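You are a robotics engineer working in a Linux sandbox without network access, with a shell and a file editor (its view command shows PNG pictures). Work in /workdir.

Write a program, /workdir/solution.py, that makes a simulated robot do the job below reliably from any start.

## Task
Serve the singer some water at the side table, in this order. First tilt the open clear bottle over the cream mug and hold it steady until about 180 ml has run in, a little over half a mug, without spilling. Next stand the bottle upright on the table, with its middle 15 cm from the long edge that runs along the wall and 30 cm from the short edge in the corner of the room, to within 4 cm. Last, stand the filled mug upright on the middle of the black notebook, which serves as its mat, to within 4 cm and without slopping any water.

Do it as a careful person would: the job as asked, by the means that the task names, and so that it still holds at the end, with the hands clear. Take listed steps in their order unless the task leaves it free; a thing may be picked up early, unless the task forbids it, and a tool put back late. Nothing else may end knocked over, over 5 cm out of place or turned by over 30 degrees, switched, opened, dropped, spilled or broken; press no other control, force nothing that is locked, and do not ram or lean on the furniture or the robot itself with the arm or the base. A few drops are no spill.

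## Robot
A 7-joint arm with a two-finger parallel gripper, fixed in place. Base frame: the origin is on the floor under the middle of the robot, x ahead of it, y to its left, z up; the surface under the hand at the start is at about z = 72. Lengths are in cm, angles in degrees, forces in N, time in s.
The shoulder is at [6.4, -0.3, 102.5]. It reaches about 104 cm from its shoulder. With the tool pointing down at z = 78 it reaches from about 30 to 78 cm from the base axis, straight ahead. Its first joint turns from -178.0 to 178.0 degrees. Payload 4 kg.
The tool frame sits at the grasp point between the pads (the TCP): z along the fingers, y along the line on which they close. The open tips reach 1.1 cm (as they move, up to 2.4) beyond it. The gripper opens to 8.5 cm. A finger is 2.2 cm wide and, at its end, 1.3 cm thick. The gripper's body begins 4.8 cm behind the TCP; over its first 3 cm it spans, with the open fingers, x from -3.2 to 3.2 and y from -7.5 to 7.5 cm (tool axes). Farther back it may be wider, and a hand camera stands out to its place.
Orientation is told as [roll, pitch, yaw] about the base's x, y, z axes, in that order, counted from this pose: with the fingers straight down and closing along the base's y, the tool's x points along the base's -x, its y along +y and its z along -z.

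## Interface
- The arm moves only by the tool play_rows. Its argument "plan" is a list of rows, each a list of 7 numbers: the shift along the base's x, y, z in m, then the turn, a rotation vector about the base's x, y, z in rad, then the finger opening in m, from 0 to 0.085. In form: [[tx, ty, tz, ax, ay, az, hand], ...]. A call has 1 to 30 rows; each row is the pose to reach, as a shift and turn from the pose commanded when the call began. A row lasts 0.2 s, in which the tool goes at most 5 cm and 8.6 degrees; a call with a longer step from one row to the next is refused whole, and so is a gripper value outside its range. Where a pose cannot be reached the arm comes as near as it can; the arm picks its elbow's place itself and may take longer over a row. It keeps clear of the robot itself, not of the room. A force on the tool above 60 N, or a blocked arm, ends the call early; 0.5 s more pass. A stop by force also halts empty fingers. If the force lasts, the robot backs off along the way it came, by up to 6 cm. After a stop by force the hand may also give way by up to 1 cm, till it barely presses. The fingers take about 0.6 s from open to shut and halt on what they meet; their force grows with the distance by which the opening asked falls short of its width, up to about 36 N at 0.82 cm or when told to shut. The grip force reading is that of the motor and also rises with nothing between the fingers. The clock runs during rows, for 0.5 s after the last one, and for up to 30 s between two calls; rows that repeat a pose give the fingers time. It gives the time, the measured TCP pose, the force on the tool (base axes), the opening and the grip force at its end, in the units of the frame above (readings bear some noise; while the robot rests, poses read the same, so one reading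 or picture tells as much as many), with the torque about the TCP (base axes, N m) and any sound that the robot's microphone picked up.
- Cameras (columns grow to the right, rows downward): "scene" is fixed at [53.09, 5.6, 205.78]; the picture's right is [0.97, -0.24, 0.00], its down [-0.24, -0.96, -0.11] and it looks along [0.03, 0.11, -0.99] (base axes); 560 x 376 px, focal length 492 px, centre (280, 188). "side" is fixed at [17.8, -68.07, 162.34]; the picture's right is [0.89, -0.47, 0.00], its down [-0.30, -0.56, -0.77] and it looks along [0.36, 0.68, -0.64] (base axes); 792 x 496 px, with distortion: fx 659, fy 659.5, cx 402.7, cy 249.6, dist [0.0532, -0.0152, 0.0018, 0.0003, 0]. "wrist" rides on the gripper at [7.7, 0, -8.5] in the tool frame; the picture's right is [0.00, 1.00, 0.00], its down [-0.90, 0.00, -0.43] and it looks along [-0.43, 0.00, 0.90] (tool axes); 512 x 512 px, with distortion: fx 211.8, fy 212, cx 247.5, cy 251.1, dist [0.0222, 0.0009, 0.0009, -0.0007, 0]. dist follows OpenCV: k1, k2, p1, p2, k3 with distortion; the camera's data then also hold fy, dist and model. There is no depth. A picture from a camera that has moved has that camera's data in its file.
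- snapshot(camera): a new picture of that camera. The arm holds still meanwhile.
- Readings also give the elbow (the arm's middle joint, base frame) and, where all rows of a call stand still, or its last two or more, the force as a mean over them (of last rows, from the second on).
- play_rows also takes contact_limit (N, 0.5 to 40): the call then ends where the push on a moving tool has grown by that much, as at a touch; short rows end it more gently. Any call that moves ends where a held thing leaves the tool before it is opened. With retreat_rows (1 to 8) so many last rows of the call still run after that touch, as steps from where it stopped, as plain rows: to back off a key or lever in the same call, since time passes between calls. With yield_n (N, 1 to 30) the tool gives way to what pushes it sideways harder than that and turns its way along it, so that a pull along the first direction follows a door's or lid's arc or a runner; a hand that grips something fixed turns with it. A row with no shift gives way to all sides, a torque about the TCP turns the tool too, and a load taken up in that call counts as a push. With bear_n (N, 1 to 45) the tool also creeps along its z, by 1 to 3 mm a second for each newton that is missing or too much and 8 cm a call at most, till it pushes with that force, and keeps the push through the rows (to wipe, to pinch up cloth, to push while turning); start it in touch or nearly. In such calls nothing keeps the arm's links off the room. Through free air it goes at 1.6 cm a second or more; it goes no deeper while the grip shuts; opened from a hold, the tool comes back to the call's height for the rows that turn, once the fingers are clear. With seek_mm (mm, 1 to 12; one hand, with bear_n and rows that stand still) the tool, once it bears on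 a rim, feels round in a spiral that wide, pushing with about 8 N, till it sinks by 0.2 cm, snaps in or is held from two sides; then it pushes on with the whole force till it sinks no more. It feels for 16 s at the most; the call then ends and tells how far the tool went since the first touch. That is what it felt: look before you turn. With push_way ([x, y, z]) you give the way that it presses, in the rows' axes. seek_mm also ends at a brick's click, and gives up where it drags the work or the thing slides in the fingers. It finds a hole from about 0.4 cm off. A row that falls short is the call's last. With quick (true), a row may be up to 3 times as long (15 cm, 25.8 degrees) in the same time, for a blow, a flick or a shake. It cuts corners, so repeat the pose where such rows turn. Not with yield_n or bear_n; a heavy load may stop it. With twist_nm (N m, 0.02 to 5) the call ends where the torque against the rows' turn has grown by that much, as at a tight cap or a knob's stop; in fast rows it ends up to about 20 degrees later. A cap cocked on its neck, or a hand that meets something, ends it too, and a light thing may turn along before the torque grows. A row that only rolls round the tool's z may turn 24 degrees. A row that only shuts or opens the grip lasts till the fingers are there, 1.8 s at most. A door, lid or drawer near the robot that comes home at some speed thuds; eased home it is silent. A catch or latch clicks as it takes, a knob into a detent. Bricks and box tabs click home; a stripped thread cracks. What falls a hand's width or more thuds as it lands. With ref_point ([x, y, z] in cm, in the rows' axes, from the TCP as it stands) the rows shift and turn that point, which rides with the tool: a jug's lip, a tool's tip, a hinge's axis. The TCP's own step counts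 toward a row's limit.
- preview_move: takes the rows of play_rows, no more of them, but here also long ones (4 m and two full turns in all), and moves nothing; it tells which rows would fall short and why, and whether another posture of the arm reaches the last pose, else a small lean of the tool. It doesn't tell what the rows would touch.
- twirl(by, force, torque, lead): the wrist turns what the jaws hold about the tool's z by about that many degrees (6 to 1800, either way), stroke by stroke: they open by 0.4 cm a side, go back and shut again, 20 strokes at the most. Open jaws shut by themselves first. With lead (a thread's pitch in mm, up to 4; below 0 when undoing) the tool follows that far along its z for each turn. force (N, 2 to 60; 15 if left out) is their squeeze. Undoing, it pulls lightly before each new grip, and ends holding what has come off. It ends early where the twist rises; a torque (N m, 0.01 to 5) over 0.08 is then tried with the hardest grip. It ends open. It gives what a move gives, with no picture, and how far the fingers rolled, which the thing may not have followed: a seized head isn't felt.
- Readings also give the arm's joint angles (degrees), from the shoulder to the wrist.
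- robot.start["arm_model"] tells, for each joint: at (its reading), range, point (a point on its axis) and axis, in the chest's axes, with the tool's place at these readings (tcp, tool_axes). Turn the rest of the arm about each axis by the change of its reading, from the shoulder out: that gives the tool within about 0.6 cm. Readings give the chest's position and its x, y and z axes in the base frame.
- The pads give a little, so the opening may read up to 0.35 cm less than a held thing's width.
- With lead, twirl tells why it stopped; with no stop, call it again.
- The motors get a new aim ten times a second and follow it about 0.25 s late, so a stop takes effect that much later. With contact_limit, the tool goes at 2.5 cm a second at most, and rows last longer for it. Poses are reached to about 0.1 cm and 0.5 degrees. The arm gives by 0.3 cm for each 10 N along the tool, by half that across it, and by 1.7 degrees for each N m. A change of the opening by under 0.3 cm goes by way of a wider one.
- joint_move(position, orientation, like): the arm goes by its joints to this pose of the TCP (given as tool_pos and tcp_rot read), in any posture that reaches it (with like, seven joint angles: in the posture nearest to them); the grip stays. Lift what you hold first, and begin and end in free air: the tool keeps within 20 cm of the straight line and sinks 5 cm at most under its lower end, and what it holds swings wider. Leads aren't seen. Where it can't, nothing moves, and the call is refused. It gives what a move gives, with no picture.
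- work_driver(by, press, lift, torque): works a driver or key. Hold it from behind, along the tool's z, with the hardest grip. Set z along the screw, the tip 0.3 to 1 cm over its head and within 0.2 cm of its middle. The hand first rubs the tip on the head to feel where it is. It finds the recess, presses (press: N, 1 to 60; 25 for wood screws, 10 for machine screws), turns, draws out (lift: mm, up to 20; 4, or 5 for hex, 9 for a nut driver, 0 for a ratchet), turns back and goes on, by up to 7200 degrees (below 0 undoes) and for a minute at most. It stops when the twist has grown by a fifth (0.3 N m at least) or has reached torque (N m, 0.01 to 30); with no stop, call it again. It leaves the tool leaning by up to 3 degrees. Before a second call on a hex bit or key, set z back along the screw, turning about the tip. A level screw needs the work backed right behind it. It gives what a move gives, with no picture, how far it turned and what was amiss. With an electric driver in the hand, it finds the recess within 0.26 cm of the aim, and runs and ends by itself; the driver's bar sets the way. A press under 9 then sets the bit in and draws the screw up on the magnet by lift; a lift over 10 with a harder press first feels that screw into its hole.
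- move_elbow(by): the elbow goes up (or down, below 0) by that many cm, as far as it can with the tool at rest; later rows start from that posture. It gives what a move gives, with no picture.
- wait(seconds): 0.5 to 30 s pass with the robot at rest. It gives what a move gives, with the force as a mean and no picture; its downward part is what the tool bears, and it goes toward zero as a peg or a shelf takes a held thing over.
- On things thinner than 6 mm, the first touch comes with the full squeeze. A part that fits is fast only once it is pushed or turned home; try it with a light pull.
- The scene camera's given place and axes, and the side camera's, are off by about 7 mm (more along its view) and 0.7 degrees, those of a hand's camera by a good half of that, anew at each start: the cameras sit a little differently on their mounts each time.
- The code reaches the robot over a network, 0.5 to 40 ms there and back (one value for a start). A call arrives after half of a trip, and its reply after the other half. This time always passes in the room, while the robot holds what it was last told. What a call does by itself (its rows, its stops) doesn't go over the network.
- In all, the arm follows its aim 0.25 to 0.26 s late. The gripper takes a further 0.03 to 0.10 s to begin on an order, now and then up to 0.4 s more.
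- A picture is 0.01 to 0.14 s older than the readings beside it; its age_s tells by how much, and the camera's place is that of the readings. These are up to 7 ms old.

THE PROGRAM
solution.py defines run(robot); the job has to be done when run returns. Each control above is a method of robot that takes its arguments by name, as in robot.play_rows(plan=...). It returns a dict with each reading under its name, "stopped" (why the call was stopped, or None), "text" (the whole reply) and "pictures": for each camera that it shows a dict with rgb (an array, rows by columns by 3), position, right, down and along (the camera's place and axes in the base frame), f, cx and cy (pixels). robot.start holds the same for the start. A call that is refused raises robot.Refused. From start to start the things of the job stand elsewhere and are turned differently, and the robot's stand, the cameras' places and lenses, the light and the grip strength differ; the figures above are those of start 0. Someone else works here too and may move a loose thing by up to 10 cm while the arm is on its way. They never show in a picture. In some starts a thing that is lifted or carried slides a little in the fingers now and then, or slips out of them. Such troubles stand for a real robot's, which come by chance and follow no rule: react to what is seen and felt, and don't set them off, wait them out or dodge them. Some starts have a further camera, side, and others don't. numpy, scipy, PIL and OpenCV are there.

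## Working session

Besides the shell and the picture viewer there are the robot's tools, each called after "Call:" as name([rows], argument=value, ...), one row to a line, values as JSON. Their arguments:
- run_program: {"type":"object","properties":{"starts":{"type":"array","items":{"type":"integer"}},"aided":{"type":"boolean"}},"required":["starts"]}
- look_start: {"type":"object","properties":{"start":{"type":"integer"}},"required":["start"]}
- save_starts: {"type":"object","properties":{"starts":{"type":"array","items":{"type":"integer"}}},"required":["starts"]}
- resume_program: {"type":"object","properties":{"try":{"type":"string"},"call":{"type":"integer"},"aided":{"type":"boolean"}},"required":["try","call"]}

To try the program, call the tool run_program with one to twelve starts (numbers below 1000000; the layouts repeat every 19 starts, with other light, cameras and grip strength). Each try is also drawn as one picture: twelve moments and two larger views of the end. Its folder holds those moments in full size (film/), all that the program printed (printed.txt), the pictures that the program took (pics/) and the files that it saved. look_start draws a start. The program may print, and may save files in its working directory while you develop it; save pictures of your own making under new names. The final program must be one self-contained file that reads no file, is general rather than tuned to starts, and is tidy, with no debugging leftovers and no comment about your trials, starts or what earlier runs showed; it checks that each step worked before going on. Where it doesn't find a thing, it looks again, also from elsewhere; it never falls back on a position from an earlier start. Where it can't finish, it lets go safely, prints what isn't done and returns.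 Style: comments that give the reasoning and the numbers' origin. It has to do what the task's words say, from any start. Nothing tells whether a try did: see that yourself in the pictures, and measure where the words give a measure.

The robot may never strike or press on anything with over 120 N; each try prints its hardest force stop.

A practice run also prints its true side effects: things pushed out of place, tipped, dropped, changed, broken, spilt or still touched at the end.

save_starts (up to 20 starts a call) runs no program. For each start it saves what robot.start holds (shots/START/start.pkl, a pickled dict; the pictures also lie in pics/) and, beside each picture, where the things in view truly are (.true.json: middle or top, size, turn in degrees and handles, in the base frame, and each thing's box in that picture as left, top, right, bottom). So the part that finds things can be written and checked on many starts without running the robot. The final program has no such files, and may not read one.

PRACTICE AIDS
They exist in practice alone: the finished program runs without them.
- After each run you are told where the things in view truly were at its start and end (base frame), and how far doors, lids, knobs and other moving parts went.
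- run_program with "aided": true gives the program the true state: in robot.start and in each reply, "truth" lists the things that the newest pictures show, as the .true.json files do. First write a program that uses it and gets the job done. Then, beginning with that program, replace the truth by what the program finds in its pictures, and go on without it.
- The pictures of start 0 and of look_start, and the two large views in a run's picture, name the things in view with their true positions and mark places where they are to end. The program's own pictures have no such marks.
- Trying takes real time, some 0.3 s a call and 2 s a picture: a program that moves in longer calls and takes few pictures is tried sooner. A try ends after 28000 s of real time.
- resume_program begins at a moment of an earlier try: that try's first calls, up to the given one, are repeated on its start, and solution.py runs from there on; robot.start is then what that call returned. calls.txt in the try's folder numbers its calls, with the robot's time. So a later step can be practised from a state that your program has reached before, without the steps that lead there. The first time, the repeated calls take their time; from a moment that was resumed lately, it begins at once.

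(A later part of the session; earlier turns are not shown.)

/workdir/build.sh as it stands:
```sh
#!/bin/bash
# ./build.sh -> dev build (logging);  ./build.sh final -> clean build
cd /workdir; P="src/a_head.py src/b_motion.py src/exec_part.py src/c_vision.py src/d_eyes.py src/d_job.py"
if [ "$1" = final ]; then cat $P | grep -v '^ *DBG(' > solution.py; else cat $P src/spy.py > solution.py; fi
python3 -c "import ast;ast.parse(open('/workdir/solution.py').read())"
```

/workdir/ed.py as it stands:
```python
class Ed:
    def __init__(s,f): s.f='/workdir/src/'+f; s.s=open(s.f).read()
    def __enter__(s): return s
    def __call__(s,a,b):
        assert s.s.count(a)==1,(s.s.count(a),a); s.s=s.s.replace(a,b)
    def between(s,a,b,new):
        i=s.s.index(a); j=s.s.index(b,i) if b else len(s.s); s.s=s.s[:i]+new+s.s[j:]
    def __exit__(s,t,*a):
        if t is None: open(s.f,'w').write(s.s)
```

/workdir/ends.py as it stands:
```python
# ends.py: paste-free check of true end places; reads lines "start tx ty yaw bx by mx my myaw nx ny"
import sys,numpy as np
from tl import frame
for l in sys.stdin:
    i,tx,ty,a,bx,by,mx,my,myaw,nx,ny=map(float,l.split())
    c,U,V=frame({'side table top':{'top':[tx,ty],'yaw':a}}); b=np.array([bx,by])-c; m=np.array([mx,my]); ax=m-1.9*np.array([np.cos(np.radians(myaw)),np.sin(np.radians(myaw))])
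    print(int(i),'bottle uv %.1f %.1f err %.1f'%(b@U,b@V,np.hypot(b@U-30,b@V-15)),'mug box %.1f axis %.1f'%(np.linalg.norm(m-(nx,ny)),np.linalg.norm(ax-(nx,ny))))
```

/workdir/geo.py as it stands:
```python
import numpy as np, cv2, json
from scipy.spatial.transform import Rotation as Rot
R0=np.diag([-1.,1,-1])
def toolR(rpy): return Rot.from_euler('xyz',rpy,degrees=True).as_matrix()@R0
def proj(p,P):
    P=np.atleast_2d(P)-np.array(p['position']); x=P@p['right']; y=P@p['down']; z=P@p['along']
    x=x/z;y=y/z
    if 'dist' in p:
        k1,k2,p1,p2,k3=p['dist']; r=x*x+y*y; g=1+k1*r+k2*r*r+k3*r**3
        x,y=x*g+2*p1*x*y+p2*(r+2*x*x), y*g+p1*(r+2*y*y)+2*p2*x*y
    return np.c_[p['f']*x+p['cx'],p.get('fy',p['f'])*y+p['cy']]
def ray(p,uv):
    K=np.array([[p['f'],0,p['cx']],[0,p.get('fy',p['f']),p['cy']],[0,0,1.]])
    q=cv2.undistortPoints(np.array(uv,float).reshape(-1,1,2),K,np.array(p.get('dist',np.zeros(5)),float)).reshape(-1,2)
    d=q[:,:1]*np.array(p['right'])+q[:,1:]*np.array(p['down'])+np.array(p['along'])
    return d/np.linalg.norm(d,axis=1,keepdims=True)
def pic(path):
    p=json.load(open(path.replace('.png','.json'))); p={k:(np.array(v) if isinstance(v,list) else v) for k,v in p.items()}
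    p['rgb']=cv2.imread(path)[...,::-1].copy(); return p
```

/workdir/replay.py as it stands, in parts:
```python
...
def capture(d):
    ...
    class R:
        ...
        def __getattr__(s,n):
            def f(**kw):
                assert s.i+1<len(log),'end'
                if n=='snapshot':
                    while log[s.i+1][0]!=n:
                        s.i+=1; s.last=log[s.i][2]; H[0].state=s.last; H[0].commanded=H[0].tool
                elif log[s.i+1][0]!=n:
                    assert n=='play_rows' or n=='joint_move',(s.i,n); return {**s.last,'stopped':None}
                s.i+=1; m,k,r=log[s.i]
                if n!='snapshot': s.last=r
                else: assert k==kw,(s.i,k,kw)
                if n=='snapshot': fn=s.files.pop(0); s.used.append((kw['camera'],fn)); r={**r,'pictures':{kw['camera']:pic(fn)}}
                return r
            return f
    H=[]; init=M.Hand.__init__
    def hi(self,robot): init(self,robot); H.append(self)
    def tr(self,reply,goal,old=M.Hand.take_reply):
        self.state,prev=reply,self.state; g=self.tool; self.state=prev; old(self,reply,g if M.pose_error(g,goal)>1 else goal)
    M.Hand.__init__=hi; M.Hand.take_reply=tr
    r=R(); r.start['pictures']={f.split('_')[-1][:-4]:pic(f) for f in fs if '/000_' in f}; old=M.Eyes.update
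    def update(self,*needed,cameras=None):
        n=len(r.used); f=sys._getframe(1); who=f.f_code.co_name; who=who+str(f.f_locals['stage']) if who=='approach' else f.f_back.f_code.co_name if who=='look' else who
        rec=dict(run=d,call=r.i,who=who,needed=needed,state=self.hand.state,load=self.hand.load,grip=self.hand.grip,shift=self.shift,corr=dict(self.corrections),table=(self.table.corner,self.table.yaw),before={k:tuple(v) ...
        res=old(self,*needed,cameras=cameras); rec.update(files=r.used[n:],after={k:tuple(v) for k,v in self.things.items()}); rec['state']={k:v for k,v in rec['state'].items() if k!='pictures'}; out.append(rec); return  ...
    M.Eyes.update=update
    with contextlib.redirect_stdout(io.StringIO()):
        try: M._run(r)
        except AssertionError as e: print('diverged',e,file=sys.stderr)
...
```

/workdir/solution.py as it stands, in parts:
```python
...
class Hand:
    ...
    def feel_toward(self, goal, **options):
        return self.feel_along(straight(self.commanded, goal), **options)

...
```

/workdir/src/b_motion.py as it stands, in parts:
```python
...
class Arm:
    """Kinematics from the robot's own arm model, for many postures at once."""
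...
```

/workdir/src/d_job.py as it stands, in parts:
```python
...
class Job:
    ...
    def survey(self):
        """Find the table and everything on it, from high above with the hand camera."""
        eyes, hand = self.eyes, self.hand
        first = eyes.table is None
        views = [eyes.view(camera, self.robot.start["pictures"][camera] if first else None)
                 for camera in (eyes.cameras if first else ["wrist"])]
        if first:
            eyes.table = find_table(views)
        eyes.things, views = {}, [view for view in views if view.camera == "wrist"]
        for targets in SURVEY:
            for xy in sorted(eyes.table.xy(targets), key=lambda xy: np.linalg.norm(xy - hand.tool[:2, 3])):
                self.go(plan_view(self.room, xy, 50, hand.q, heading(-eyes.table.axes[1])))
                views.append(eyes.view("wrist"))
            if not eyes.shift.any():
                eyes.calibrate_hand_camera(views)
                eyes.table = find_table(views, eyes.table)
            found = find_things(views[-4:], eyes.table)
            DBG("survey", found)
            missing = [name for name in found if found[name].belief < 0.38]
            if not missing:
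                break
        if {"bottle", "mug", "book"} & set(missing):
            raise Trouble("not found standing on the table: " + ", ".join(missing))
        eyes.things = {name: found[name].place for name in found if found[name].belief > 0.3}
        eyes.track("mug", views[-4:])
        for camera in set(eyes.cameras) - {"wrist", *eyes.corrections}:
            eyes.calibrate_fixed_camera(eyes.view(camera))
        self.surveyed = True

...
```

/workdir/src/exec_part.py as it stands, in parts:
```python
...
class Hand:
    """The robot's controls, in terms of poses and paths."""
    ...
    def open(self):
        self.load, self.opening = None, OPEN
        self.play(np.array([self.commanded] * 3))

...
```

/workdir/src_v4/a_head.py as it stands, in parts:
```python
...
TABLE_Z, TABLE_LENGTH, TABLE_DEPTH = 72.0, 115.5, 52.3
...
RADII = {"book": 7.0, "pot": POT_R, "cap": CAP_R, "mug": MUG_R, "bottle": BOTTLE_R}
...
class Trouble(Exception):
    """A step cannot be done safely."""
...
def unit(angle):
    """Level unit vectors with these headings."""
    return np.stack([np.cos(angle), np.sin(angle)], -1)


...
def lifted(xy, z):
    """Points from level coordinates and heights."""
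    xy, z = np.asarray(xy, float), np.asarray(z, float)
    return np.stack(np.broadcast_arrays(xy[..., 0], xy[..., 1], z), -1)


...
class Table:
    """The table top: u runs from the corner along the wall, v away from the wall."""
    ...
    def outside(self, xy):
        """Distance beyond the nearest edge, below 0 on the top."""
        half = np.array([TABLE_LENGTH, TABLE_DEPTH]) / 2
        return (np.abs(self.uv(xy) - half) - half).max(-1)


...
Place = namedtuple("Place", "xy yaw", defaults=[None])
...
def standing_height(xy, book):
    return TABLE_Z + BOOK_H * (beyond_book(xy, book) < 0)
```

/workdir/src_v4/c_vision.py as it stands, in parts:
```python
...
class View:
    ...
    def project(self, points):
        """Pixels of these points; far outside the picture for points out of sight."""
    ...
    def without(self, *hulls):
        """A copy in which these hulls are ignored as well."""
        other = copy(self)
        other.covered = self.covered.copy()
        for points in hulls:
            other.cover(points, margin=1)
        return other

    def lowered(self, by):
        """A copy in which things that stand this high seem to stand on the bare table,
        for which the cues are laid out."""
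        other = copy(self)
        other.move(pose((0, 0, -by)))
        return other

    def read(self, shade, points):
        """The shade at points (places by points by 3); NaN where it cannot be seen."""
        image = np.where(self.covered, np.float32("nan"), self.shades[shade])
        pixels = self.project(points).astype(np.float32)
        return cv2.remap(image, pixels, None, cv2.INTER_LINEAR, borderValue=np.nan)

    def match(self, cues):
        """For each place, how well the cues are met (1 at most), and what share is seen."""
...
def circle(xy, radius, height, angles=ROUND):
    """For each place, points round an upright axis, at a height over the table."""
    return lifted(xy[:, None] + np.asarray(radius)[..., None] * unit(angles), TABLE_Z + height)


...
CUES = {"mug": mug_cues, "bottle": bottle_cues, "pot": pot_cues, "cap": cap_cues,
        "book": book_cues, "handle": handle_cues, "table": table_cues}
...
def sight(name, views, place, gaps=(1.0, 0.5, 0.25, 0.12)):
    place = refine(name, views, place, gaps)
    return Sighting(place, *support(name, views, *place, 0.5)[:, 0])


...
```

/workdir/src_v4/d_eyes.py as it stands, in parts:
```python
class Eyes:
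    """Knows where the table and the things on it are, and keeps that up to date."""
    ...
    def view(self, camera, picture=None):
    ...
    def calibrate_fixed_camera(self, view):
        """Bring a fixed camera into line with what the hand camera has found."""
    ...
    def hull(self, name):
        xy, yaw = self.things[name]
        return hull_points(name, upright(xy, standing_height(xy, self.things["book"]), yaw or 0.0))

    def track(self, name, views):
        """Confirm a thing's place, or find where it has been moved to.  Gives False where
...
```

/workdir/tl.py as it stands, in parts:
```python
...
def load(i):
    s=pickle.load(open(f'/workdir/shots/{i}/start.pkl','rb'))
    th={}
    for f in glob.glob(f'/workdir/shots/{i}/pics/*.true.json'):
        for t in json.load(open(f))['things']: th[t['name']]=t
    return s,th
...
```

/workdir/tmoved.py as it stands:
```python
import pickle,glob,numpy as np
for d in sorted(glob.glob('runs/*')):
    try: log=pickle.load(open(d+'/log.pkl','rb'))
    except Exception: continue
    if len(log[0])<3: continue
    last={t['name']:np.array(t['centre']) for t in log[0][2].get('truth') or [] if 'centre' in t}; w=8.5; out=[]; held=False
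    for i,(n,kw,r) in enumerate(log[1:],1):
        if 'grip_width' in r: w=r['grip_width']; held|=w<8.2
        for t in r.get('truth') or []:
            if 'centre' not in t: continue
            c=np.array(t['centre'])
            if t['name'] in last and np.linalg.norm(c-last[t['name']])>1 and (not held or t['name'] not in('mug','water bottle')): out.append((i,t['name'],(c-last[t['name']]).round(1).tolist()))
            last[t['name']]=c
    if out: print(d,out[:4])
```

```bash
cd /workdir; export OMP_NUM_THREADS=1; python3 - <<'E'
s=open('replay.py').read()
s=s.replace("                s.i+=1; m,k,r=log[s.i]\n","""                if n=='snapshot' and log[s.i+1][1]!=kw and log[s.i+2][1]==kw:
                    log[s.i+1],log[s.i+2]=log[s.i+2],log[s.i+1]; s.files[:2]=s.files[1::-1]
                s.i+=1; m,k,r=log[s.i]
""")
s=s.replace("{f.split('_')[-1][:-4]:pic(f) for f in fs if '/000_' in f}","{c:pic(d+f'/pics/000_{c}.png') for c in('scene','wrist','side')}")
open('replay.py','w').write(s)
from ed import Ed
with Ed('d_job.py') as e:
    e('''        for camera in set(eyes.cameras) - {"wrist", *eyes.corrections}:
            eyes.calibrate_fixed_camera(eyes.view(camera))
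''','''        for camera in eyes.cameras:
            if camera not in ("wrist", *eyes.corrections):
                eyes.calibrate_fixed_camera(eyes.view(camera))
''')
E
./build.sh; python3 replay.py runs/014_start5[3-8] & python3 replay.py runs/014_start59 runs/014_start6[0-4]; wait
```

```text
runs/014_start53 38 255 255
runs/014_start59 46 304 304
runs/014_start54 30 185 185
runs/014_start60 38 254 254
runs/014_start55 44 277 277
runs/014_start56 30 189 189
runs/014_start61 48 320 320
runs/014_start57 28 184 184
runs/014_start58 25 164 164
runs/014_start62 53 392 392
Still running in the background as job /tmp/bash_jobs.1000/e22f7bf00c15 (pid 5779).
```

```bash
cd /workdir; cat > tmove.py <<'E'
# at each recorded look, pretend that a thing was believed 3..10 cm off: is it found again?
import sys,pickle,glob,numpy as np,solution as S,collections
from geo import pic
S.DBG=lambda *a:None
noside='noside' in sys.argv; part=int(sys.argv[1]); rng=np.random.default_rng(part); res=[]
class R: pass
for d in sorted(glob.glob('runs/014*'))[part::2]:
    start,looks=pickle.load(open(d+'/looks.pkl','rb')); arm=S.Arm(start); r=R(); r.start={**start,'pictures':{}}
    for j,L in enumerate(looks):
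        if L['who']=='carry_out' and j%3: continue
        h=S.Hand(r); h.state=L['state']; h.load=L['load']; h.grip=L['grip']; E=S.Eyes(r,arm,h); E.shift=L['shift']; E.corrections=L['corr']; E.table=S.Table(*L['table'])
        views=[E.view(c,pic(f)) for c,f in L['files'] if not(noside and c=='side')]; true={k:S.Place(*v) for k,v in L['after'].items()}
        names=L['needed'] or [n for n in(('mug',) if L['load']=='bottle' else ('book',))]
        for n in names:
            for dist in (0,rng.uniform(3,6),rng.uniform(6,10)):
                for _ in range(50):
                    xy=true[n].xy+dist*S.unit(rng.uniform(0,7))
                    if dist==0 or E.table.outside(xy)<-3 and all(np.linalg.norm(xy-o.xy)>S.RADII[n]+S.RADII[k] for k,o in true.items() if k!=n and k!='book'): break
                E.things=dict(true); E.things[n]=S.Place(xy,true[n].yaw)
                try:
                    ok=E.track(n,views); e=np.linalg.norm(E.things[n].xy-true[n].xy); o='unseen' if not ok else 'ok' if e<1 else 'near' if e<2 else 'WRONG'
                except S.Trouble: o='gone'; e=0
                res.append((L['who'],L['load'],n,dist>0,o,d[-2:],L['call'],round(float(e),1)))
pickle.dump(res,open(f'tmove{part}.pkl','wb'))
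E
cat > tmove_sum.py <<'E'
import pickle,collections
res=sum((pickle.load(open(f'tmove{p}.pkl','rb')) for p in(0,1)),[]); C=collections.defaultdict(collections.Counter)
for r in res: C[(r[0],str(r[1]),r[2])][('moved ' if r[3] else 'still ')+r[4]]+=1
for k in sorted(C): print(*k,dict(sorted(C[k].items())))
print([r[:3]+r[5:] for r in res if r[4]=='WRONG'][:12])
E
sleep 100; cat /tmp/bash_jobs.1000/e22f7bf00c15/stdout | tail -2; export OMP_NUM_THREADS=1; time (python3 tmove.py 0 & python3 tmove.py 1; wait); python3 tmove_sum.py
```

```text
runs/014_start63 25 165 165
runs/014_start64 43 292 292
approach0 None bottle {'moved ok': 36, 'still ok': 18}
approach0 None mug {'moved ok': 54, 'still ok': 27}
approach1 None bottle {'moved ok': 36, 'still ok': 18}
approach1 None mug {'moved gone': 1, 'moved ok': 52, 'moved unseen': 1, 'still ok': 27}
approach2 None bottle {'moved ok': 36, 'still ok': 18}
approach2 None mug {'moved gone': 1, 'moved ok': 10, 'moved unseen': 43, 'still ok': 24, 'still unseen': 3}
bring bottle mug {'moved ok': 108, 'still ok': 54}
bring mug book {'moved WRONG': 5, 'moved near': 3, 'moved ok': 84, 'still ok': 46}
carry_out bottle mug {'moved ok': 42, 'still ok': 21}
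carry_out mug book {'moved near': 1, 'moved ok': 67, 'still ok': 34}
let_run bottle mug {'moved ok': 26, 'still ok': 13}
stand None bottle {'moved ok': 24, 'still ok': 12}
stand None mug {'moved gone': 4, 'moved ok': 20, 'still ok': 12}
[('bring', 'mug', 'book', '61', 308, 2.2), ('bring', 'mug', 'book', '54', 173, 2.1), ('bring', 'mug', 'book', '58', 123, 3.7), ('bring', 'mug', 'book', '60', 170, 2.7), ('bring', 'mug', 'book', '64', 171, 2.2)]
real	3m57.370s
user	6m44.749s
sys	0m1.383s
```

```bash
cd /workdir; export OMP_NUM_THREADS=1
python3 - <<'E'
from ed import Ed
with Ed('d_eyes.py') as e:
    e('''        if found.belief < 0.45:
            # It may have been moved by up to 10 cm.
''','''        # It may have been moved by up to 10 cm.  The notebook then still fits its old place in part.
        if found.belief < (0.6 if name == "book" else 0.45):
''')
    e('found.belief + 0.15)','found.belief + (0.05 if name == "book" else 0.15))')
E
./build.sh; time (python3 tmove.py 0 noside & python3 tmove.py 1 noside; wait); python3 tmove_sum.py
```

```text
approach0 None bottle {'moved ok': 36, 'still ok': 18}
approach0 None mug {'moved ok': 54, 'still ok': 27}
approach1 None bottle {'moved ok': 36, 'still ok': 18}
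approach1 None mug {'moved gone': 1, 'moved ok': 52, 'moved unseen': 1, 'still ok': 27}
approach2 None bottle {'moved ok': 36, 'still ok': 18}
approach2 None mug {'moved gone': 1, 'moved ok': 10, 'moved unseen': 43, 'still ok': 24, 'still unseen': 3}
bring bottle mug {'moved gone': 3, 'moved ok': 96, 'moved unseen': 9, 'still ok': 50, 'still unseen': 4}
bring mug book {'moved ok': 92, 'still ok': 46}
carry_out bottle mug {'moved near': 1, 'moved ok': 39, 'moved unseen': 2, 'still ok': 20, 'still unseen': 1}
carry_out mug book {'moved ok': 68, 'still ok': 34}
let_run bottle mug {'moved ok': 22, 'moved unseen': 4, 'still ok': 12, 'still unseen': 1}
stand None bottle {'moved ok': 24, 'still ok': 12}
stand None mug {'moved gone': 5, 'moved ok': 19, 'still ok': 12}
[]
real	2m44.630s
user	4m46.908s
sys	0m0.925s
```

```bash
cd /workdir; export OMP_NUM_THREADS=1; cat > tunseen.py <<'E'
import sys,pickle,glob,numpy as np,solution as S,cv2
from geo import pic
class R: pass
ims=[]
for d in sorted(glob.glob('runs/014*')):
    start,looks=pickle.load(open(d+'/looks.pkl','rb')); arm=S.Arm(start); r=R(); r.start={**start,'pictures':{}}; out=d[-2:]
    for L in looks:
        if L['load']!='bottle' or not L['needed']: continue
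        h=S.Hand(r); h.state=L['state']; h.load=L['load']; h.grip=L['grip']; E=S.Eyes(r,arm,h); E.shift=L['shift']; E.corrections=L['corr']; E.table=S.Table(*L['table'])
        views=[E.view(c,pic(f)) for c,f in L['files']]; true={k:S.Place(*v) for k,v in L['after'].items()}; E.things=dict(true)
        views=[v.without(*map(E.hull,('pot','cap'))) for v in views]
        out+=f" |{L['who'][:3]} "+' '.join(f"{v.camera[:2]} {f.belief:.2f}/{f.seen:.1f}" for v in views for f in [S.sight('mug',[v],true['mug'],(.25,))])
        f=S.sight('mug',views[:2],true['mug'],(.5,.25,.12))
        if f.belief<.3:
            out+='***'
            for v,(c,fn) in list(zip(views,L['files']))[:2]:
                im=cv2.imread(fn); im[v.covered>0,0]=200
                for p in v.project(S.circle(true['mug'].xy[None],3.9,9.5))[0]: cv2.circle(im,tuple(int(x) for x in p),1,(0,0,255),-1)
                ims.append(cv2.resize(im,(330*im.shape[1]//im.shape[0],330)))
    print(out)
rows=[np.hstack(ims[k:k+2]) for k in range(0,len(ims),2)][:4]
while len(rows)%2: rows.append(rows[0]*0)
cv2.imwrite('pics/a.jpg',np.vstack([np.hstack(rows[k:k+2]) for k in range(0,len(rows),2)]))
E
python3 tunseen.py
```

```text
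53 |bri sc 0.49/0.4 wr 0.39/0.3 si 0.58/1.0 |let sc 0.05/0.0 wr 0.37/0.3 si 0.55/0.8
54 |bri sc 0.00/0.0 wr 0.43/0.3 si 0.58/0.9 |let sc 0.03/0.1 wr 0.44/0.3 si 0.48/0.8
55 |bri sc 0.05/0.0 wr 0.42/0.3 si 0.67/1.0 |let sc 0.00/0.0 wr 0.40/0.2 si 0.57/0.9
56 |bri sc 0.53/1.0 wr 0.38/0.3 si 0.59/0.9 |let sc 0.00/0.0 wr 0.42/0.3 si 0.49/0.8
57 |bri sc 0.51/0.9 wr 0.35/0.3 si 0.60/0.9 |let sc 0.32/0.3 wr 0.43/0.3 si 0.54/0.8 |let sc 0.32/0.3 wr 0.42/0.3 si 0.57/0.8
58 |bri sc 0.00/0.0 wr 0.48/0.5 si 0.68/1.0 |let sc 0.11/0.0 wr 0.39/0.3 si 0.53/0.8
59 |bri sc 0.62/0.9 wr 0.28/0.3 si 0.00/0.0 |let sc 0.50/0.8 wr 0.33/0.3 si 0.00/0.0
60 |bri sc 0.65/1.0 wr 0.38/0.6 si 0.01/0.0 |let sc 0.55/0.7 wr 0.29/0.3 si 0.08/0.0
61 |bri sc 0.54/0.8 wr 0.34/0.2 si 0.50/0.9 |let sc 0.52/0.8 wr 0.44/0.3 si 0.39/0.7
62 |bri sc 0.36/1.0 wr 0.40/0.3 si 0.58/1.0 |let sc 0.00/0.0 wr 0.24/0.3 si 0.48/0.8***
63 |bri sc 0.37/1.0 wr 0.43/0.5 si 0.66/1.0 |let sc 0.31/0.6 wr 0.39/0.3 si 0.50/0.8
64 |bri sc 0.57/1.0 wr 0.31/0.7 si 0.00/0.0 |let sc 0.47/0.8 wr 0.30/0.3 si 0.01/0.0
```

View /workdir/pics/a.jpg

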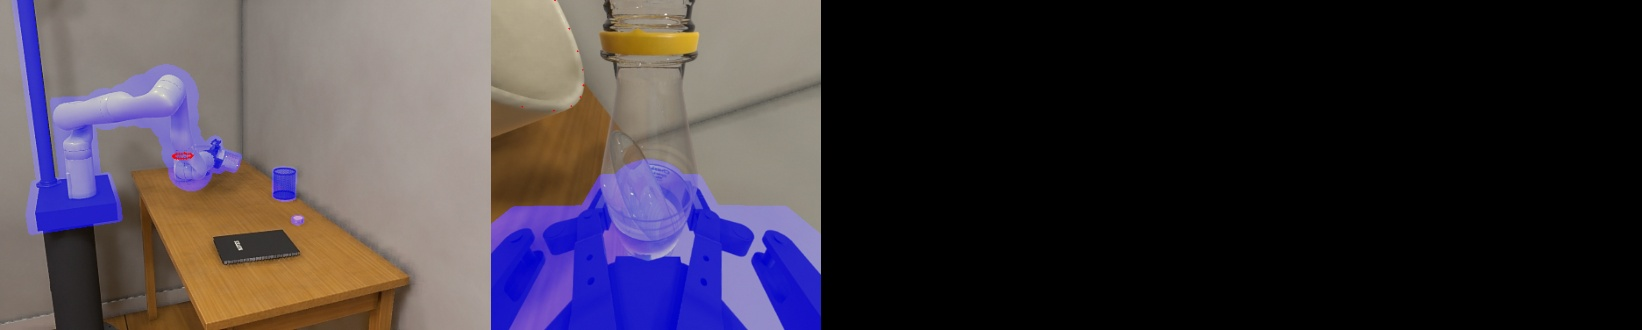

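```bash
cd /workdir; export OMP_NUM_THREADS=1; python3 - <<'E'
from ed import Ed
with Ed('d_eyes.py') as e:
    e.between('''        if found.belief < 0.25:''','''        if name == "mug":''','''        if found.score < 0.27 * (found.seen + 0.1):
            if found.seen > 0.9 and found.belief < 0.15 and name in ("bottle", "mug", "book"):
                raise Trouble(f"the {name} is not where it was")
            return False
        (xy, yaw), step = found.place, found.place.xy - old.xy
        moved = np.linalg.norm(step) > 2
        if not moved:
            # Little is taken from a glimpse of a part, or of the distance in one slanting view.
            ray = lifted(xy, TABLE_Z + 8) - views[0].position
            level = ray[:2] / np.linalg.norm(ray) * (len(views) == 1)
            xy = old.xy + (step - level * (step @ level)) * min(1, found.seen / 0.6)
''')
E
./build.sh; time (python3 tmove.py 0 noside & python3 tmove.py 1 noside; wait); python3 tmove_sum.py; python3 - <<'E'
import pickle,glob,numpy as np
for who in('approach1','approach2'):
  for n in('mug','bottle'):
    st=[np.linalg.norm(L['after'][n][0]-L['before'][n][0]) for d in glob.glob('/workdir/runs/014*') for L in pickle.load(open(d+'/looks.pkl','rb'))[1] if L['who']==who and L['needed']==(n,)]
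    print(who,n,np.percentile(st,[50,90,100]).round(2))
E
```

```text
approach0 None bottle {'moved ok': 36, 'still ok': 18}
approach0 None mug {'moved ok': 54, 'still ok': 27}
approach1 None bottle {'moved ok': 36, 'still ok': 18}
approach1 None mug {'moved gone': 1, 'moved ok': 52, 'moved unseen': 1, 'still ok': 27}
approach2 None bottle {'moved ok': 36, 'still ok': 18}
approach2 None mug {'moved gone': 1, 'moved ok': 10, 'moved unseen': 43, 'still ok': 26, 'still unseen': 1}
bring bottle mug {'moved gone': 3, 'moved ok': 96, 'moved unseen': 9, 'still ok': 51, 'still unseen': 3}
bring mug book {'moved ok': 92, 'still ok': 46}
carry_out bottle mug {'moved WRONG': 1, 'moved ok': 39, 'moved unseen': 2, 'still ok': 20, 'still unseen': 1}
carry_out mug book {'moved ok': 68, 'still ok': 34}
let_run bottle mug {'moved ok': 22, 'moved unseen': 4, 'still ok': 13}
stand None bottle {'moved ok': 24, 'still ok': 12}
stand None mug {'moved gone': 5, 'moved ok': 19, 'still ok': 12}
[('carry_out', 'bottle', 'mug', '58', 81, 2.6)]
approach1 mug [0.08 0.18 0.25]
approach1 bottle [0.06 0.1  0.17]
approach2 mug [0.1  0.19 0.22]
approach2 bottle [0.09 0.17 0.26]
real	2m38.505s
user	4m43.054s
sys	0m0.800s
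```

```bash
cd /workdir; export OMP_NUM_THREADS=1; python3 - <<'E'
from ed import Ed
with Ed('d_job.py') as e:
    e.between('''            self.way_out.append((above, near, entry)[stage])''','''                raise Trouble(f"the hand touched''','''            self.way_out.append((above, near, entry)[stage])
            # The bottle would tip at a push of 1 N.  The mug only just fits between the pads,
            # which may nudge it into line.
            force = 4.0 if name == "mug" and stage else 1.0
            if hand.feel_toward((near, entry, grasp)[stage], force=force):
''')
    e('"""Go in by stages, with a look before each.','"""Feel the way in by stages, with a look before each.')
E
./build.sh; python3 fake.py 40 41 | cut -c1-250; cat >> solution.py <<'E'
_init=Eyes.__init__
def _noside(self,*a):
    _init(self,*a); self.cameras=[c for c in self.cameras if c!='side']
Eyes.__init__=_noside
E
for d in runs/014*; do echo -n "${d: -2}:$(grep -c '\] plan' $d/out.txt)/$(grep -c ^While $d/out.txt) "; done
```

```text
40   MOVE mug [19. 19.];  SLIP bottle 51;  SLIP mug 42;Done: 176 ml poured, the bottle 2.0 cm and the mug 0.0 cm |  true 184 10 6 1 24 10 59 31 3 t275 cpu16
53:4/2 54:2/0 55:4/2 56:2/0 57:2/0 58:2/0 59:5/3 60:4/2 61:5/3 62:8/6 63:2/0 64:5/3 
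```

Call:
run_program(starts=[65,66,67,68,69,70,71,72,73,74,75,76], aided=true)

```text
start 65: the program ran to its end; ended at 292 s after 159 calls; force stops 0; side effects: none; picture: runs/015_start65/film.png
truly, at the start (base frame, cm): water bottle middle [42.1, 17.5, 82.6], turned 50.0 degrees; mug middle [21.6, 34.7, 76.7], turned 47.0 degrees; side table top top [62.6, 16.6, 72.0], turned 135.0 degrees; notebook middle [74.3, -8.3, 72.6], turned -91.0 degrees
truly, at the end (base frame, cm): water bottle middle [51.3, 44.8, 82.6], turned 20.0 degrees; mug middle [76.0, -9.0, 78.0], turned -7.0 degrees; side table top top [62.6, 16.6, 72.0], turned 135.0 degrees; notebook middle [74.3, -8.3, 72.6], turned -91.0 degrees; lid middle [76.7, 15.3, 72.6], turned 135.0 degrees
Done: 182 ml poured, the bottle 0.2 cm and the mug 0.3 cm from their places (1648s real, cpu 52) {'joint_move': 37, 'snapshot': 178, 'play_rows': 447, 'wait': 866}

start 66: the program ran to its end; ended at 305 s after 168 calls; force stops 0; side effects: none; picture: runs/015_start66/film.png
truly, at the start (base frame, cm): water bottle middle [56.5, 14.2, 82.6], turned -5.0 degrees; mug middle [39.5, 49.2, 76.7], turned -125.0 degrees; side table top top [62.6, 16.6, 72.0], turned 135.0 degrees; notebook middle [67.6, -8.1, 72.6], turned 18.0 degrees
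truly, at the end (base frame, cm): water bottle middle [51.8, 45.4, 82.6], turned -45.0 degrees; mug middle [66.5, -9.7, 78.0], turned -147.0 degrees; side table top top [62.6, 16.6, 72.0], turned 135.0 degrees; notebook middle [67.6, -8.1, 72.6], turned 18.0 degrees; lid middle [73.3, 18.7, 72.6], turned 135.0 degrees
Done: 187 ml poured, the bottle 0.4 cm and the mug 0.7 cm from their places (1731s real, cpu 56) {'joint_move': 44, 'snapshot': 197, 'play_rows': 457, 'wait': 903}

start 67: the program ran to its end; ended at 368 s after 205 calls; force stops 0; side effects: none; picture: runs/015_start67/film.png
truly, at the start (base frame, cm): water bottle middle [54.1, -3.1, 82.6], turned 6.0 degrees; mug middle [40.0, 30.4, 76.7], turned 5.0 degrees; side table top top [51.0, -22.5, 72.0], turned 90.0 degrees; notebook middle [41.5, -37.2, 72.6], turned 138.0 degrees; pen pot middle [66.0, -5.3, 76.9], turned 90.0 degrees
truly, at the end (base frame, cm): water bottle middle [62.7, 5.6, 82.6], turned -1.0 degrees; mug middle [39.8, -38.5, 78.0], turned -125.0 degrees; side table top top [51.0, -22.5, 72.0], turned 90.0 degrees; notebook middle [41.5, -37.2, 72.6], turned 138.0 degrees; lid middle [60.0, -27.8, 72.6], turned 90.0 degrees; pen pot middle [66.0, -5.3, 76.9], turned 90.0 degrees
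While trying to pour 180 ml into the mug: the mug cannot be seen
Done: 187 ml poured, the bottle 1.0 cm and the mug 0.4 cm from their places (1774s real, cpu 74) {'joint_move': 68, 'snapshot': 236, 'play_rows': 454, 'wait': 875}

start 68: the program ran to its end; ended at 269 s after 139 calls; force stops 0; side effects: none; picture: runs/015_start68/film.png
truly, at the start (base frame, cm): water bottle middle [57.4, -35.7, 82.6], turned 91.0 degrees; mug middle [64.8, -17.0, 76.7], turned -10.0 degrees; side table top top [51.0, -32.5, 72.0], turned 90.0 degrees; notebook middle [36.2, -50.0, 72.6], turned 152.0 degrees
truly, at the end (base frame, cm): water bottle middle [63.3, -4.5, 82.6], turned 97.0 degrees; mug middle [36.6, -51.3, 78.0], turned -53.0 degrees; side table top top [51.0, -32.5, 72.0], turned 90.0 degrees; notebook middle [36.2, -50.0, 72.6], turned 152.0 degrees; lid middle [60.0, -58.7, 72.6], turned 90.0 degrees; pen pot middle [66.0, -36.2, 76.9], turned 90.0 degrees
Done: 176 ml poured, the bottle 0.7 cm and the mug 0.4 cm from their places (1605s real, cpu 48) {'joint_move': 39, 'snapshot': 161, 'play_rows': 389, 'wait': 899}

start 69: the program ran to its end; ended at 372 s after 199 calls; force stops 0; side effects: none; picture: runs/015_start69/film.png
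truly, at the start (base frame, cm): water bottle middle [37.3, -20.1, 82.6], turned -74.0 degrees; mug middle [36.1, 4.5, 76.7], turned -66.0 degrees; side table top top [51.0, -22.5, 72.0], turned 90.0 degrees; notebook middle [53.1, -63.8, 72.6], turned -154.0 degrees
truly, at the end (base frame, cm): water bottle middle [63.0, 5.1, 82.6], turned -48.0 degrees; mug middle [52.7, -65.4, 78.0], turned -80.0 degrees; side table top top [51.0, -22.5, 72.0], turned 90.0 degrees; notebook middle [53.1, -63.8, 72.6], turned -154.0 degrees; lid middle [60.0, -43.5, 72.6], turned 90.0 degrees; pen pot middle [66.0, -21.0, 76.9], turned 90.0 degrees
While trying to stand the mug on the notebook: the mug has slid in the fingers
Done: 182 ml poured, the bottle 0.5 cm and the mug 0.5 cm from their places (1766s real, cpu 82) {'joint_move': 66, 'snapshot': 228, 'play_rows': 443, 'wait': 864}

start 70: the program ran to its end; ended at 454 s after 261 calls; force stops 0; side effects: none; picture: runs/015_start70/film.png
truly, at the start (base frame, cm): water bottle middle [48.7, 17.9, 82.6], turned 118.0 degrees; mug middle [25.9, 54.2, 76.7], turned 171.0 degrees; side table top top [59.0, 20.2, 72.0], turned 135.0 degrees; notebook middle [67.2, -6.0, 72.6], turned -33.0 degrees
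truly, at the end (base frame, cm): water bottle middle [46.9, 48.5, 82.6], turned 79.0 degrees; mug middle [67.6, -4.9, 78.0], turned 95.0 degrees; side table top top [59.0, 20.2, 72.0], turned 135.0 degrees; notebook middle [67.2, -6.0, 72.6], turned -33.0 degrees; lid middle [68.7, 23.2, 72.6], turned 135.0 degrees
While trying to stand the bottle on its spot: the bottle has slid in the fingers
While trying to stand the mug on the notebook: the mug has slid in the fingers
Done: 177 ml poured, the bottle 1.5 cm and the mug 0.4 cm from their places (1955s real, cpu 109) {'joint_move': 92, 'snapshot': 308, 'play_rows': 471, 'wait': 893}

start 71: the program ran to its end; ended at 301 s after 159 calls; force stops 0; side effects: none; picture: runs/015_start71/film.png
truly, at the start (base frame, cm): water bottle middle [58.7, 1.8, 82.6], turned -75.0 degrees; mug middle [28.2, 38.2, 76.7], turned 127.0 degrees; side table top top [59.0, 20.2, 72.0], turned 135.0 degrees; notebook middle [70.9, -11.2, 72.6], turned 44.0 degrees
truly, at the end (base frame, cm): water bottle middle [48.5, 48.1, 82.6], turned -39.0 degrees; mug middle [72.6, -10.6, 78.0], turned 39.0 degrees; side table top top [59.0, 20.2, 72.0], turned 135.0 degrees; notebook middle [70.9, -11.2, 72.6], turned 44.0 degrees; lid middle [72.9, 9.3, 72.6], turned 135.0 degrees
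Done: 179 ml poured, the bottle 0.0 cm and the mug 0.7 cm from their places (1666s real, cpu 54) {'joint_move': 40, 'snapshot': 197, 'play_rows': 391, 'wait': 917}

start 72: the program ran to its end; ended at 298 s after 139 calls; force stops 0; side effects: none; picture: runs/015_start72/film.png
truly, at the start (base frame, cm): water bottle middle [74.3, 14.6, 82.6], turned -177.0 degrees; mug middle [52.3, 17.3, 76.7], turned -65.0 degrees; side table top top [62.6, 23.7, 72.0], turned 135.0 degrees; notebook middle [80.3, -12.6, 72.6], turned -46.0 degrees
truly, at the end (base frame, cm): water bottle middle [52.0, 51.7, 82.6], turned -113.0 degrees; mug middle [81.2, -14.4, 78.0], turned -57.0 degrees; side table top top [62.6, 23.7, 72.0], turned 135.0 degrees; notebook middle [80.3, -12.6, 72.6], turned -46.0 degrees; lid middle [90.9, 8.1, 72.6], turned 135.0 degrees; pen pot middle [79.3, 28.2, 76.9], turned 135.0 degrees
Done: 189 ml poured, the bottle 0.5 cm and the mug 0.3 cm from their places (1607s real, cpu 71) {'joint_move': 41, 'snapshot': 187, 'play_rows': 451, 'wait': 779}

start 73: the program ran to its end; ended at 414 s after 221 calls; force stops 0; side effects: none; picture: runs/015_start73/film.png
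truly, at the start (base frame, cm): water bottle middle [64.8, 4.9, 82.6], turned 16.0 degrees; mug middle [40.9, 19.4, 76.7], turned 153.0 degrees; side table top top [55.5, 23.7, 72.0], turned 135.0 degrees; notebook middle [88.7, -11.8, 72.6], turned -114.0 degrees
truly, at the end (base frame, cm): water bottle middle [44.6, 51.7, 82.6], turned 65.0 degrees; mug middle [89.6, -10.6, 78.0], turned 58.0 degrees; side table top top [55.5, 23.7, 72.0], turned 135.0 degrees; notebook middle [88.7, -11.8, 72.6], turned -114.0 degrees; lid middle [85.1, 6.8, 72.6], turned 135.0 degrees
While trying to pour 180 ml into the mug: the bottle has slid in the fingers
While trying to pour 180 ml into the mug: the bottle did not come up
Done: 189 ml poured, the bottle 0.2 cm and the mug 0.1 cm from their places (1681s real, cpu 82) {'joint_move': 100, 'snapshot': 236, 'play_rows': 461, 'wait': 744}

start 74: the program ran to its end; ended at 550 s after 315 calls; force stops 0; side effects: none; picture: runs/015_start74/film.png
truly, at the start (base frame, cm): water bottle middle [36.3, 51.0, 82.6], turned 147.0 degrees; mug middle [36.4, 34.7, 76.7], turned -177.0 degrees; side table top top [27.5, 51.0, 72.0], turned 180.0 degrees; notebook middle [70.3, 36.6, 72.6], turned -96.0 degrees
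truly, at the end (base frame, cm): water bottle middle [-0.2, 63.9, 82.6], turned -63.0 degrees; mug middle [69.5, 38.0, 78.0], turned 104.0 degrees; side table top top [27.5, 51.0, 72.0], turned 180.0 degrees; notebook middle [70.3, 36.6, 72.6], turned -96.0 degrees; lid middle [60.8, 60.0, 72.6], turned 180.0 degrees
While trying to stand the bottle on its spot: the bottle has slid in the fingers
While trying to stand the mug on the notebook: the mug has slid in the fingers
While trying to stand the mug on the notebook: the mug has slid in the fingers
While trying to stand the mug on the notebook: the mug has met something
Done: 188 ml poured, the bottle 0.3 cm and the mug 0.1 cm from their places (2118s real, cpu 126) {'joint_move': 134, 'snapshot': 310, 'play_rows': 553, 'wait': 915}

start 75: the program ran to its end; ended at 356 s after 201 calls; force stops 0; side effects: none; picture: runs/015_start75/film.png
truly, at the start (base frame, cm): water bottle middle [58.8, 24.0, 82.6], turned -38.0 degrees; mug middle [33.2, 25.8, 76.7], turned -142.0 degrees; side table top top [59.0, 27.2, 72.0], turned 135.0 degrees; notebook middle [84.5, -10.1, 72.6], turned 79.0 degrees; pen pot middle [78.4, 29.1, 76.9], turned 135.0 degrees
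truly, at the end (base frame, cm): water bottle middle [48.5, 53.2, 82.6], turned -9.0 degrees; mug middle [84.5, -9.2, 78.0], turned 73.0 degrees; side table top top [59.0, 27.2, 72.0], turned 135.0 degrees; notebook middle [84.5, -10.1, 72.6], turned 79.0 degrees; lid middle [90.1, 8.9, 72.6], turned 135.0 degrees
While trying to pour 180 ml into the mug: the bottle has slid in the fingers
Done: 187 ml poured, the bottle 1.6 cm and the mug 0.8 cm from their places (1646s real, cpu 73) {'joint_move': 63, 'snapshot': 245, 'play_rows': 502, 'wait': 678}

start 76: the program ran to its end; ended at 292 s after 151 calls; force stops 0; side effects: none; picture: runs/015_start76/film.png
truly, at the start (base frame, cm): water bottle middle [54.8, 6.7, 82.6], turned -78.0 degrees; mug middle [35.0, 17.3, 76.7], turned -132.0 degrees; side table top top [59.0, 20.2, 72.0], turned 135.0 degrees; notebook middle [86.5, -9.3, 72.6], turned 66.0 degrees
truly, at the end (base frame, cm): water bottle middle [48.1, 48.0, 82.6], turned -26.0 degrees; mug middle [86.9, -11.2, 78.0], turned -71.0 degrees; side table top top [59.0, 20.2, 72.0], turned 135.0 degrees; notebook middle [86.6, -9.3, 72.6], turned 66.0 degrees; lid middle [82.9, 9.1, 72.6], turned 135.0 degrees; pen pot middle [71.2, 29.2, 76.9], turned 135.0 degrees
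Done: 186 ml poured, the bottle 0.1 cm and the mug 0.5 cm from their places (1640s real, cpu 54) {'joint_move': 46, 'snapshot': 185, 'play_rows': 375, 'wait': 913}
```

```bash
cd /workdir; export OMP_NUM_THREADS=1
python3 ends.py <<'E'
65 62.6 16.6 135 51.3 44.8 76 -9 -7 74.3 -8.3
66 62.6 16.6 135 51.8 45.4 66.5 -9.7 -147 67.6 -8.1
67 51 -22.5 90 62.7 5.6 39.8 -38.5 -125 41.5 -37.2
68 51 -32.5 90 63.3 -4.5 36.6 -51.3 -53 36.2 -50
69 51 -22.5 90 63 5.1 52.7 -65.4 -80 53.1 -63.8
70 59 20.2 135 46.9 48.5 67.6 -4.9 95 67.2 -6
71 59 20.2 135 48.5 48.1 72.6 -10.6 39 70.9 -11.2
72 62.6 23.7 135 52 51.7 81.2 -14.4 -57 80.3 -12.6
73 55.5 23.7 135 44.6 51.7 89.6 -10.6 58 88.7 -11.8
74 27.5 51 180 -0.2 63.9 69.5 38 104 70.3 36.6
75 59 27.2 135 48.5 53.2 84.5 -9.2 73 84.5 -10.1
76 59 20.2 135 48.1 48 86.9 -11.2 -71 86.6 -9.3
E
python3 tmoved.py; grep -B8 -A1 "cannot be seen" runs/015_start67/out.txt | cut -c1-130; grep "\] mug" runs/015_start67/out.txt | sed -n '5,16p' | cut -c1-60;  grep -B4 -A3 "met something" runs/015_start74/out.txt | cut -c1-100; grep -h "\] touch" runs/015*/out.txt | awk '{printf "%s ",$4}'; grep -c STOP runs/015*/out.txt | cut -d: -f2 | tr '\n' ' '
```

```text
65 bottle uv 29.5 14.7 err 0.6 mug box 1.8 axis 0.5
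66 bottle uv 29.4 14.0 err 1.2 mug box 1.9 axis 0.8
67 bottle uv 29.3 15.0 err 0.7 mug box 2.1 axis 0.7
68 bottle uv 29.4 14.4 err 0.8 mug box 1.4 axis 0.8
69 bottle uv 29.8 14.7 err 0.4 mug box 1.6 axis 0.8
70 bottle uv 28.8 15.2 err 1.2 mug box 1.2 axis 1.0
71 bottle uv 30.2 14.4 err 0.7 mug box 1.8 axis 0.6
72 bottle uv 30.1 14.4 err 0.6 mug box 2.0 axis 0.2
73 bottle uv 29.9 14.6 err 0.4 mug box 1.5 axis 0.4
74 bottle uv 29.7 13.8 err 1.2 mug box 1.6 axis 0.6
75 bottle uv 31.6 15.7 err 1.8 mug box 0.9 axis 1.1
76 bottle uv 30.0 14.7 err 0.3 mug box 1.9 axis 0.3
runs/010_start41 [(94, 'notebook', [8.0, -7.4, 0.0])]
[39 t76] cap (60.1,-27.1)b0.62/1.0 (60.3,-26.9)
[39 t76] mug (38.2,30.1,6)b0.21/1.8 (38.0,30.3,6)
[40 t76] grip 0.10 0.01 0.54
[40 t76] held [-0.29 -0.   10.71] 17.80
[43 t80] book (40.8,-36.9,138)b0.67/1.0 (40.9,-36.9,138)
[43 t80] pot (65.7,-5.7)b0.53/1.0 (65.7,-5.7)
[43 t80] cap (60.1,-27.1)b0.61/1.0 (60.1,-27.1)
[43 t80] mug (38.1,30.1,6)b0.22/1.5 (38.0,30.3,6)
While trying to pour 180 ml into the mug: the mug cannot be seen
[44 t80] grip 0.21 0.06 0.55
[24 t60] mug (38.1,30.8,6)b0.24/0.9 (38.0,30.5,6)
[27 t60] mug (37.9,30.8,6)b0.22/0.9 (38.1,30.8,6)
[31 t66] mug (38.1,30.5,6)b0.28/1.7 (38.1,30.8,6)
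[35 t71] mug (38.0,30.3,6)b0.25/2.0 (38.1,30.5,6)
[39 t76] mug (38.2,30.1,6)b0.21/1.8 (38.0,30.3,6)
[43 t80] mug (38.1,30.1,6)b0.22/1.5 (38.0,30.3,6)
[59 t110] mug (38.0,30.2)b0.51/1.5 (38.0,30.2)
[63 t128] mug (38.0,30.1,3)b0.31/1.3 (38.0,30.2,3)
[65 t134] mug (38.1,30.0,3)b0.36/0.9 (38.0,30.1,3)
[67 t139] mug (38.2,30.1,3)b0.27/0.5 (38.0,30.1,3)
[74 t146] mug (38.1,30.2,3)b0.36/0.7 (38.1,30.1,3)
[78 t150] mug (38.1,30.2,3)b0.36/0.7 (38.1,30.2,3)
[260 t462] bottle (0.1,64.3)b0.44/0.2 (0.1,64.1)
[261 t462] grip -0.04 0.08 0.66
[261 t462] held [-0.05 -0.    6.3 ] 72.20
[262 t467] STOP play_rows stopped in row 13: the force on the tool changed by as much as was asked; 
While trying to stand the mug on the notebook: the mug has met something
[264 t468] grip -1.07 -2.97 0.45
[264 t468] held [ 1.02 -0.    9.27] 72.20
[265 t470] STOP play_rows stopped in row 3: the force on the tool changed by as much as was asked; t
-0.01 0.02 0.00 0.03 0.01 0.01 -0.00 0.01 -0.00 0.38 -0.23 0.31 0.30 0.01 -0.02 0.08 -0.03 0.00 -0.00 0.04 0.21 0.17 0.01 0.01 0.42 0.42 -0.01 0.03 0.16 -0.05 0.01 0.30 0.28 0.06 -0.01 0.01 2 2 3 2 5 7 2 2 4 11 5 2 
```

```bash
cd /workdir; export OMP_NUM_THREADS=1; sed -i "s/for c in('scene','wrist','side')}/for c in('scene','wrist','side')}/" replay.py; cat runs/015_start67/solution.py | tail -5 | head -2; (python3 replay.py runs/015_start67 runs/015_start6[5689] runs/015_start70 & python3 replay.py runs/015_start7[1-6]; wait) 2>&1 | tr '\n' ';'
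```

```text
        print('\n'.join(l.rstrip() for l in open('out.txt') if l[0]!='['),f'({_time.time()-t:.0f}s real, cpu {_time.process_time():.0f})',{k:round(v) for k,v in _T.items()})
_init=Eyes.__init__
runs/015_start71 29 159 159;runs/015_start67 37 205 205;runs/015_start72 25 139 139;runs/015_start65 30 159 159;runs/015_start66 31 168 168;runs/015_start73 37 221 221;runs/015_start68 25 139 139;runs/015_start69 35 199 199;runs/015_start74 52 315 315;runs/015_start75 35 201 201;runs/015_start70 46 261 261;runs/015_start76 27 151 151;
```

```bash
cd /workdir; export OMP_NUM_THREADS=1; cat > tlow.py <<'E'
# lowest confirmation ratios over all recorded looks in which a thing is needed
import sys,pickle,glob,numpy as np,solution as S,cv2
from geo import pic
class R: pass
def setup(start,L,noside=True):
    r=R(); r.start={**start,'pictures':{}}; h=S.Hand(r); h.state=L['state']; h.load=L['load']; h.grip=L['grip']; E=S.Eyes(r,S.Arm(start),h); E.shift=L['shift']; E.corrections=L['corr']; E.table=S.Table(*L['table'])
    E.things={k:S.Place(*v) for k,v in L['after'].items()}; files=[(c,f) for c,f in L['files'] if not(noside and c=='side')]
    return E,[E.view(c,pic(f)) for c,f in files],files
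if __name__=='__main__':
  rows=[]
  for d in sorted(glob.glob('runs/01[45]*')):
    start,looks=pickle.load(open(d+'/looks.pkl','rb'))
    for L in looks:
        if not L['needed'] or L['who']=='approach2': continue
        n=L['needed'][0]; E,views,files=setup(start,L); views=[v.without(*[E.hull(o) for o in E.things if o not in(n,'book')]) for v in views]
        if n!='book': views=[v.lowered(S.standing_height(E.things[n].xy,E.things['book'])-72) for v in views]
        f=S.sight(n,views,E.things[n],(.5,.25,.12)); per=[(v.camera[:2],[np.round(v.match([c._replace(weight=1)]),2).ravel().tolist() for c in S.CUES[n](v,f.place.xy[None],np.array([f.place.yaw or 0]),.5)]) for v in views]
        rows.append((f.score/(f.seen+.1),d[-2:],L['call'],L['who'],n,per,views,files,f.place))
        rows.sort(key=lambda r:r[0]); rows=rows[:10]
  ims=[]
  for r in rows: print('%.2f'%r[0],*r[1:6])
  for r in (rows[0],rows[int(sys.argv[1]) if sys.argv[1:] else 3]):
    for v,(c,fn) in zip(r[6],r[7]):
        im=cv2.imread(fn); p0=v.project(S.lifted(r[8].xy,77)[None])[0]; w=45 if c=='scene' else 170; x,y=np.clip(p0,w,np.array(im.shape[1::-1])-w).astype(int); k=400/(2*w)
        cov=v.covered[y-w:y+w,x-w:x+w]; im=im[y-w:y+w,x-w:x+w].copy(); im[cov>0,0]=200; im=cv2.resize(im,(400,400),interpolation=cv2.INTER_CUBIC)
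        for p in v.project(S.circle(r[8].xy[None],3.75,9.5))[0]: cv2.circle(im,tuple(int(t) for t in (p+.5-(x-w,y-w))*k),1,(0,0,255),-1)
        ims.append(im)
  cv2.imwrite('pics/a.jpg',np.hstack(ims))
E
./build.sh; python3 tlow.py | cut -c1-200
```

```text
0.25 67 41 bring mug [('sc', [[0.34, 1.0], [0.07, 1.0], [0.11, 1.0]]), ('wr', [[-0.09, 0.38], [0.33, 0.67], [0.68, 0.79]])]
0.37 62 162 let_run mug [('sc', [[0.0, 0.0], [0.0, 0.0], [0.0, 0.0]]), ('wr', [[0.11, 0.24], [0.26, 0.33], [0.08, 0.33]])]
0.38 67 80 bring mug [('sc', [[0.31, 0.62], [0.07, 0.29], [0.03, 0.12]]), ('wr', [[-0.11, 0.41], [0.55, 0.75], [0.75, 0.92]])]
0.39 67 64 approach1 bottle [('wr', [[0.53, 1.0], [0.57, 1.0], [0.0, 1.0]])]
0.43 67 86 let_run mug [('sc', [[0.36, 0.65], [0.1, 0.33], [0.09, 0.5]]), ('wr', [[0.19, 0.35], [0.3, 0.38], [0.09, 0.38]])]
0.43 69 45 let_run mug [('sc', [[0.54, 0.94], [0.35, 0.88], [-0.05, 1.0]]), ('wr', [[0.3, 0.32], [0.21, 0.33], [0.1, 0.38]])]
0.45 67 61 approach0 bottle [('sc', [[0.39, 1.0], [0.0, 0.0], [0.0, 0.0]]), ('wr', [[0.43, 0.76], [0.49, 1.0], [0.56, 1.0]])]
0.45 74 10 approach0 bottle [('sc', [[0.22, 0.26], [0.09, 0.83], [-0.08, 1.0]]), ('wr', [[0.5, 0.59], [0.46, 1.0], [0.5, 1.0]])]
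0.45 70 145 stand bottle [('sc', [[0.26, 0.65], [-0.03, 1.0], [-0.04, 1.0]]), ('wr', [[0.64, 0.71], [0.57, 1.0], [0.68, 1.0]])]
0.45 57 119 stand bottle [('sc', [[0.53, 1.0], [-0.07, 1.0], [0.07, 1.0]]), ('wr', [[0.56, 0.65], [0.43, 1.0], [0.59, 1.0]])]
```

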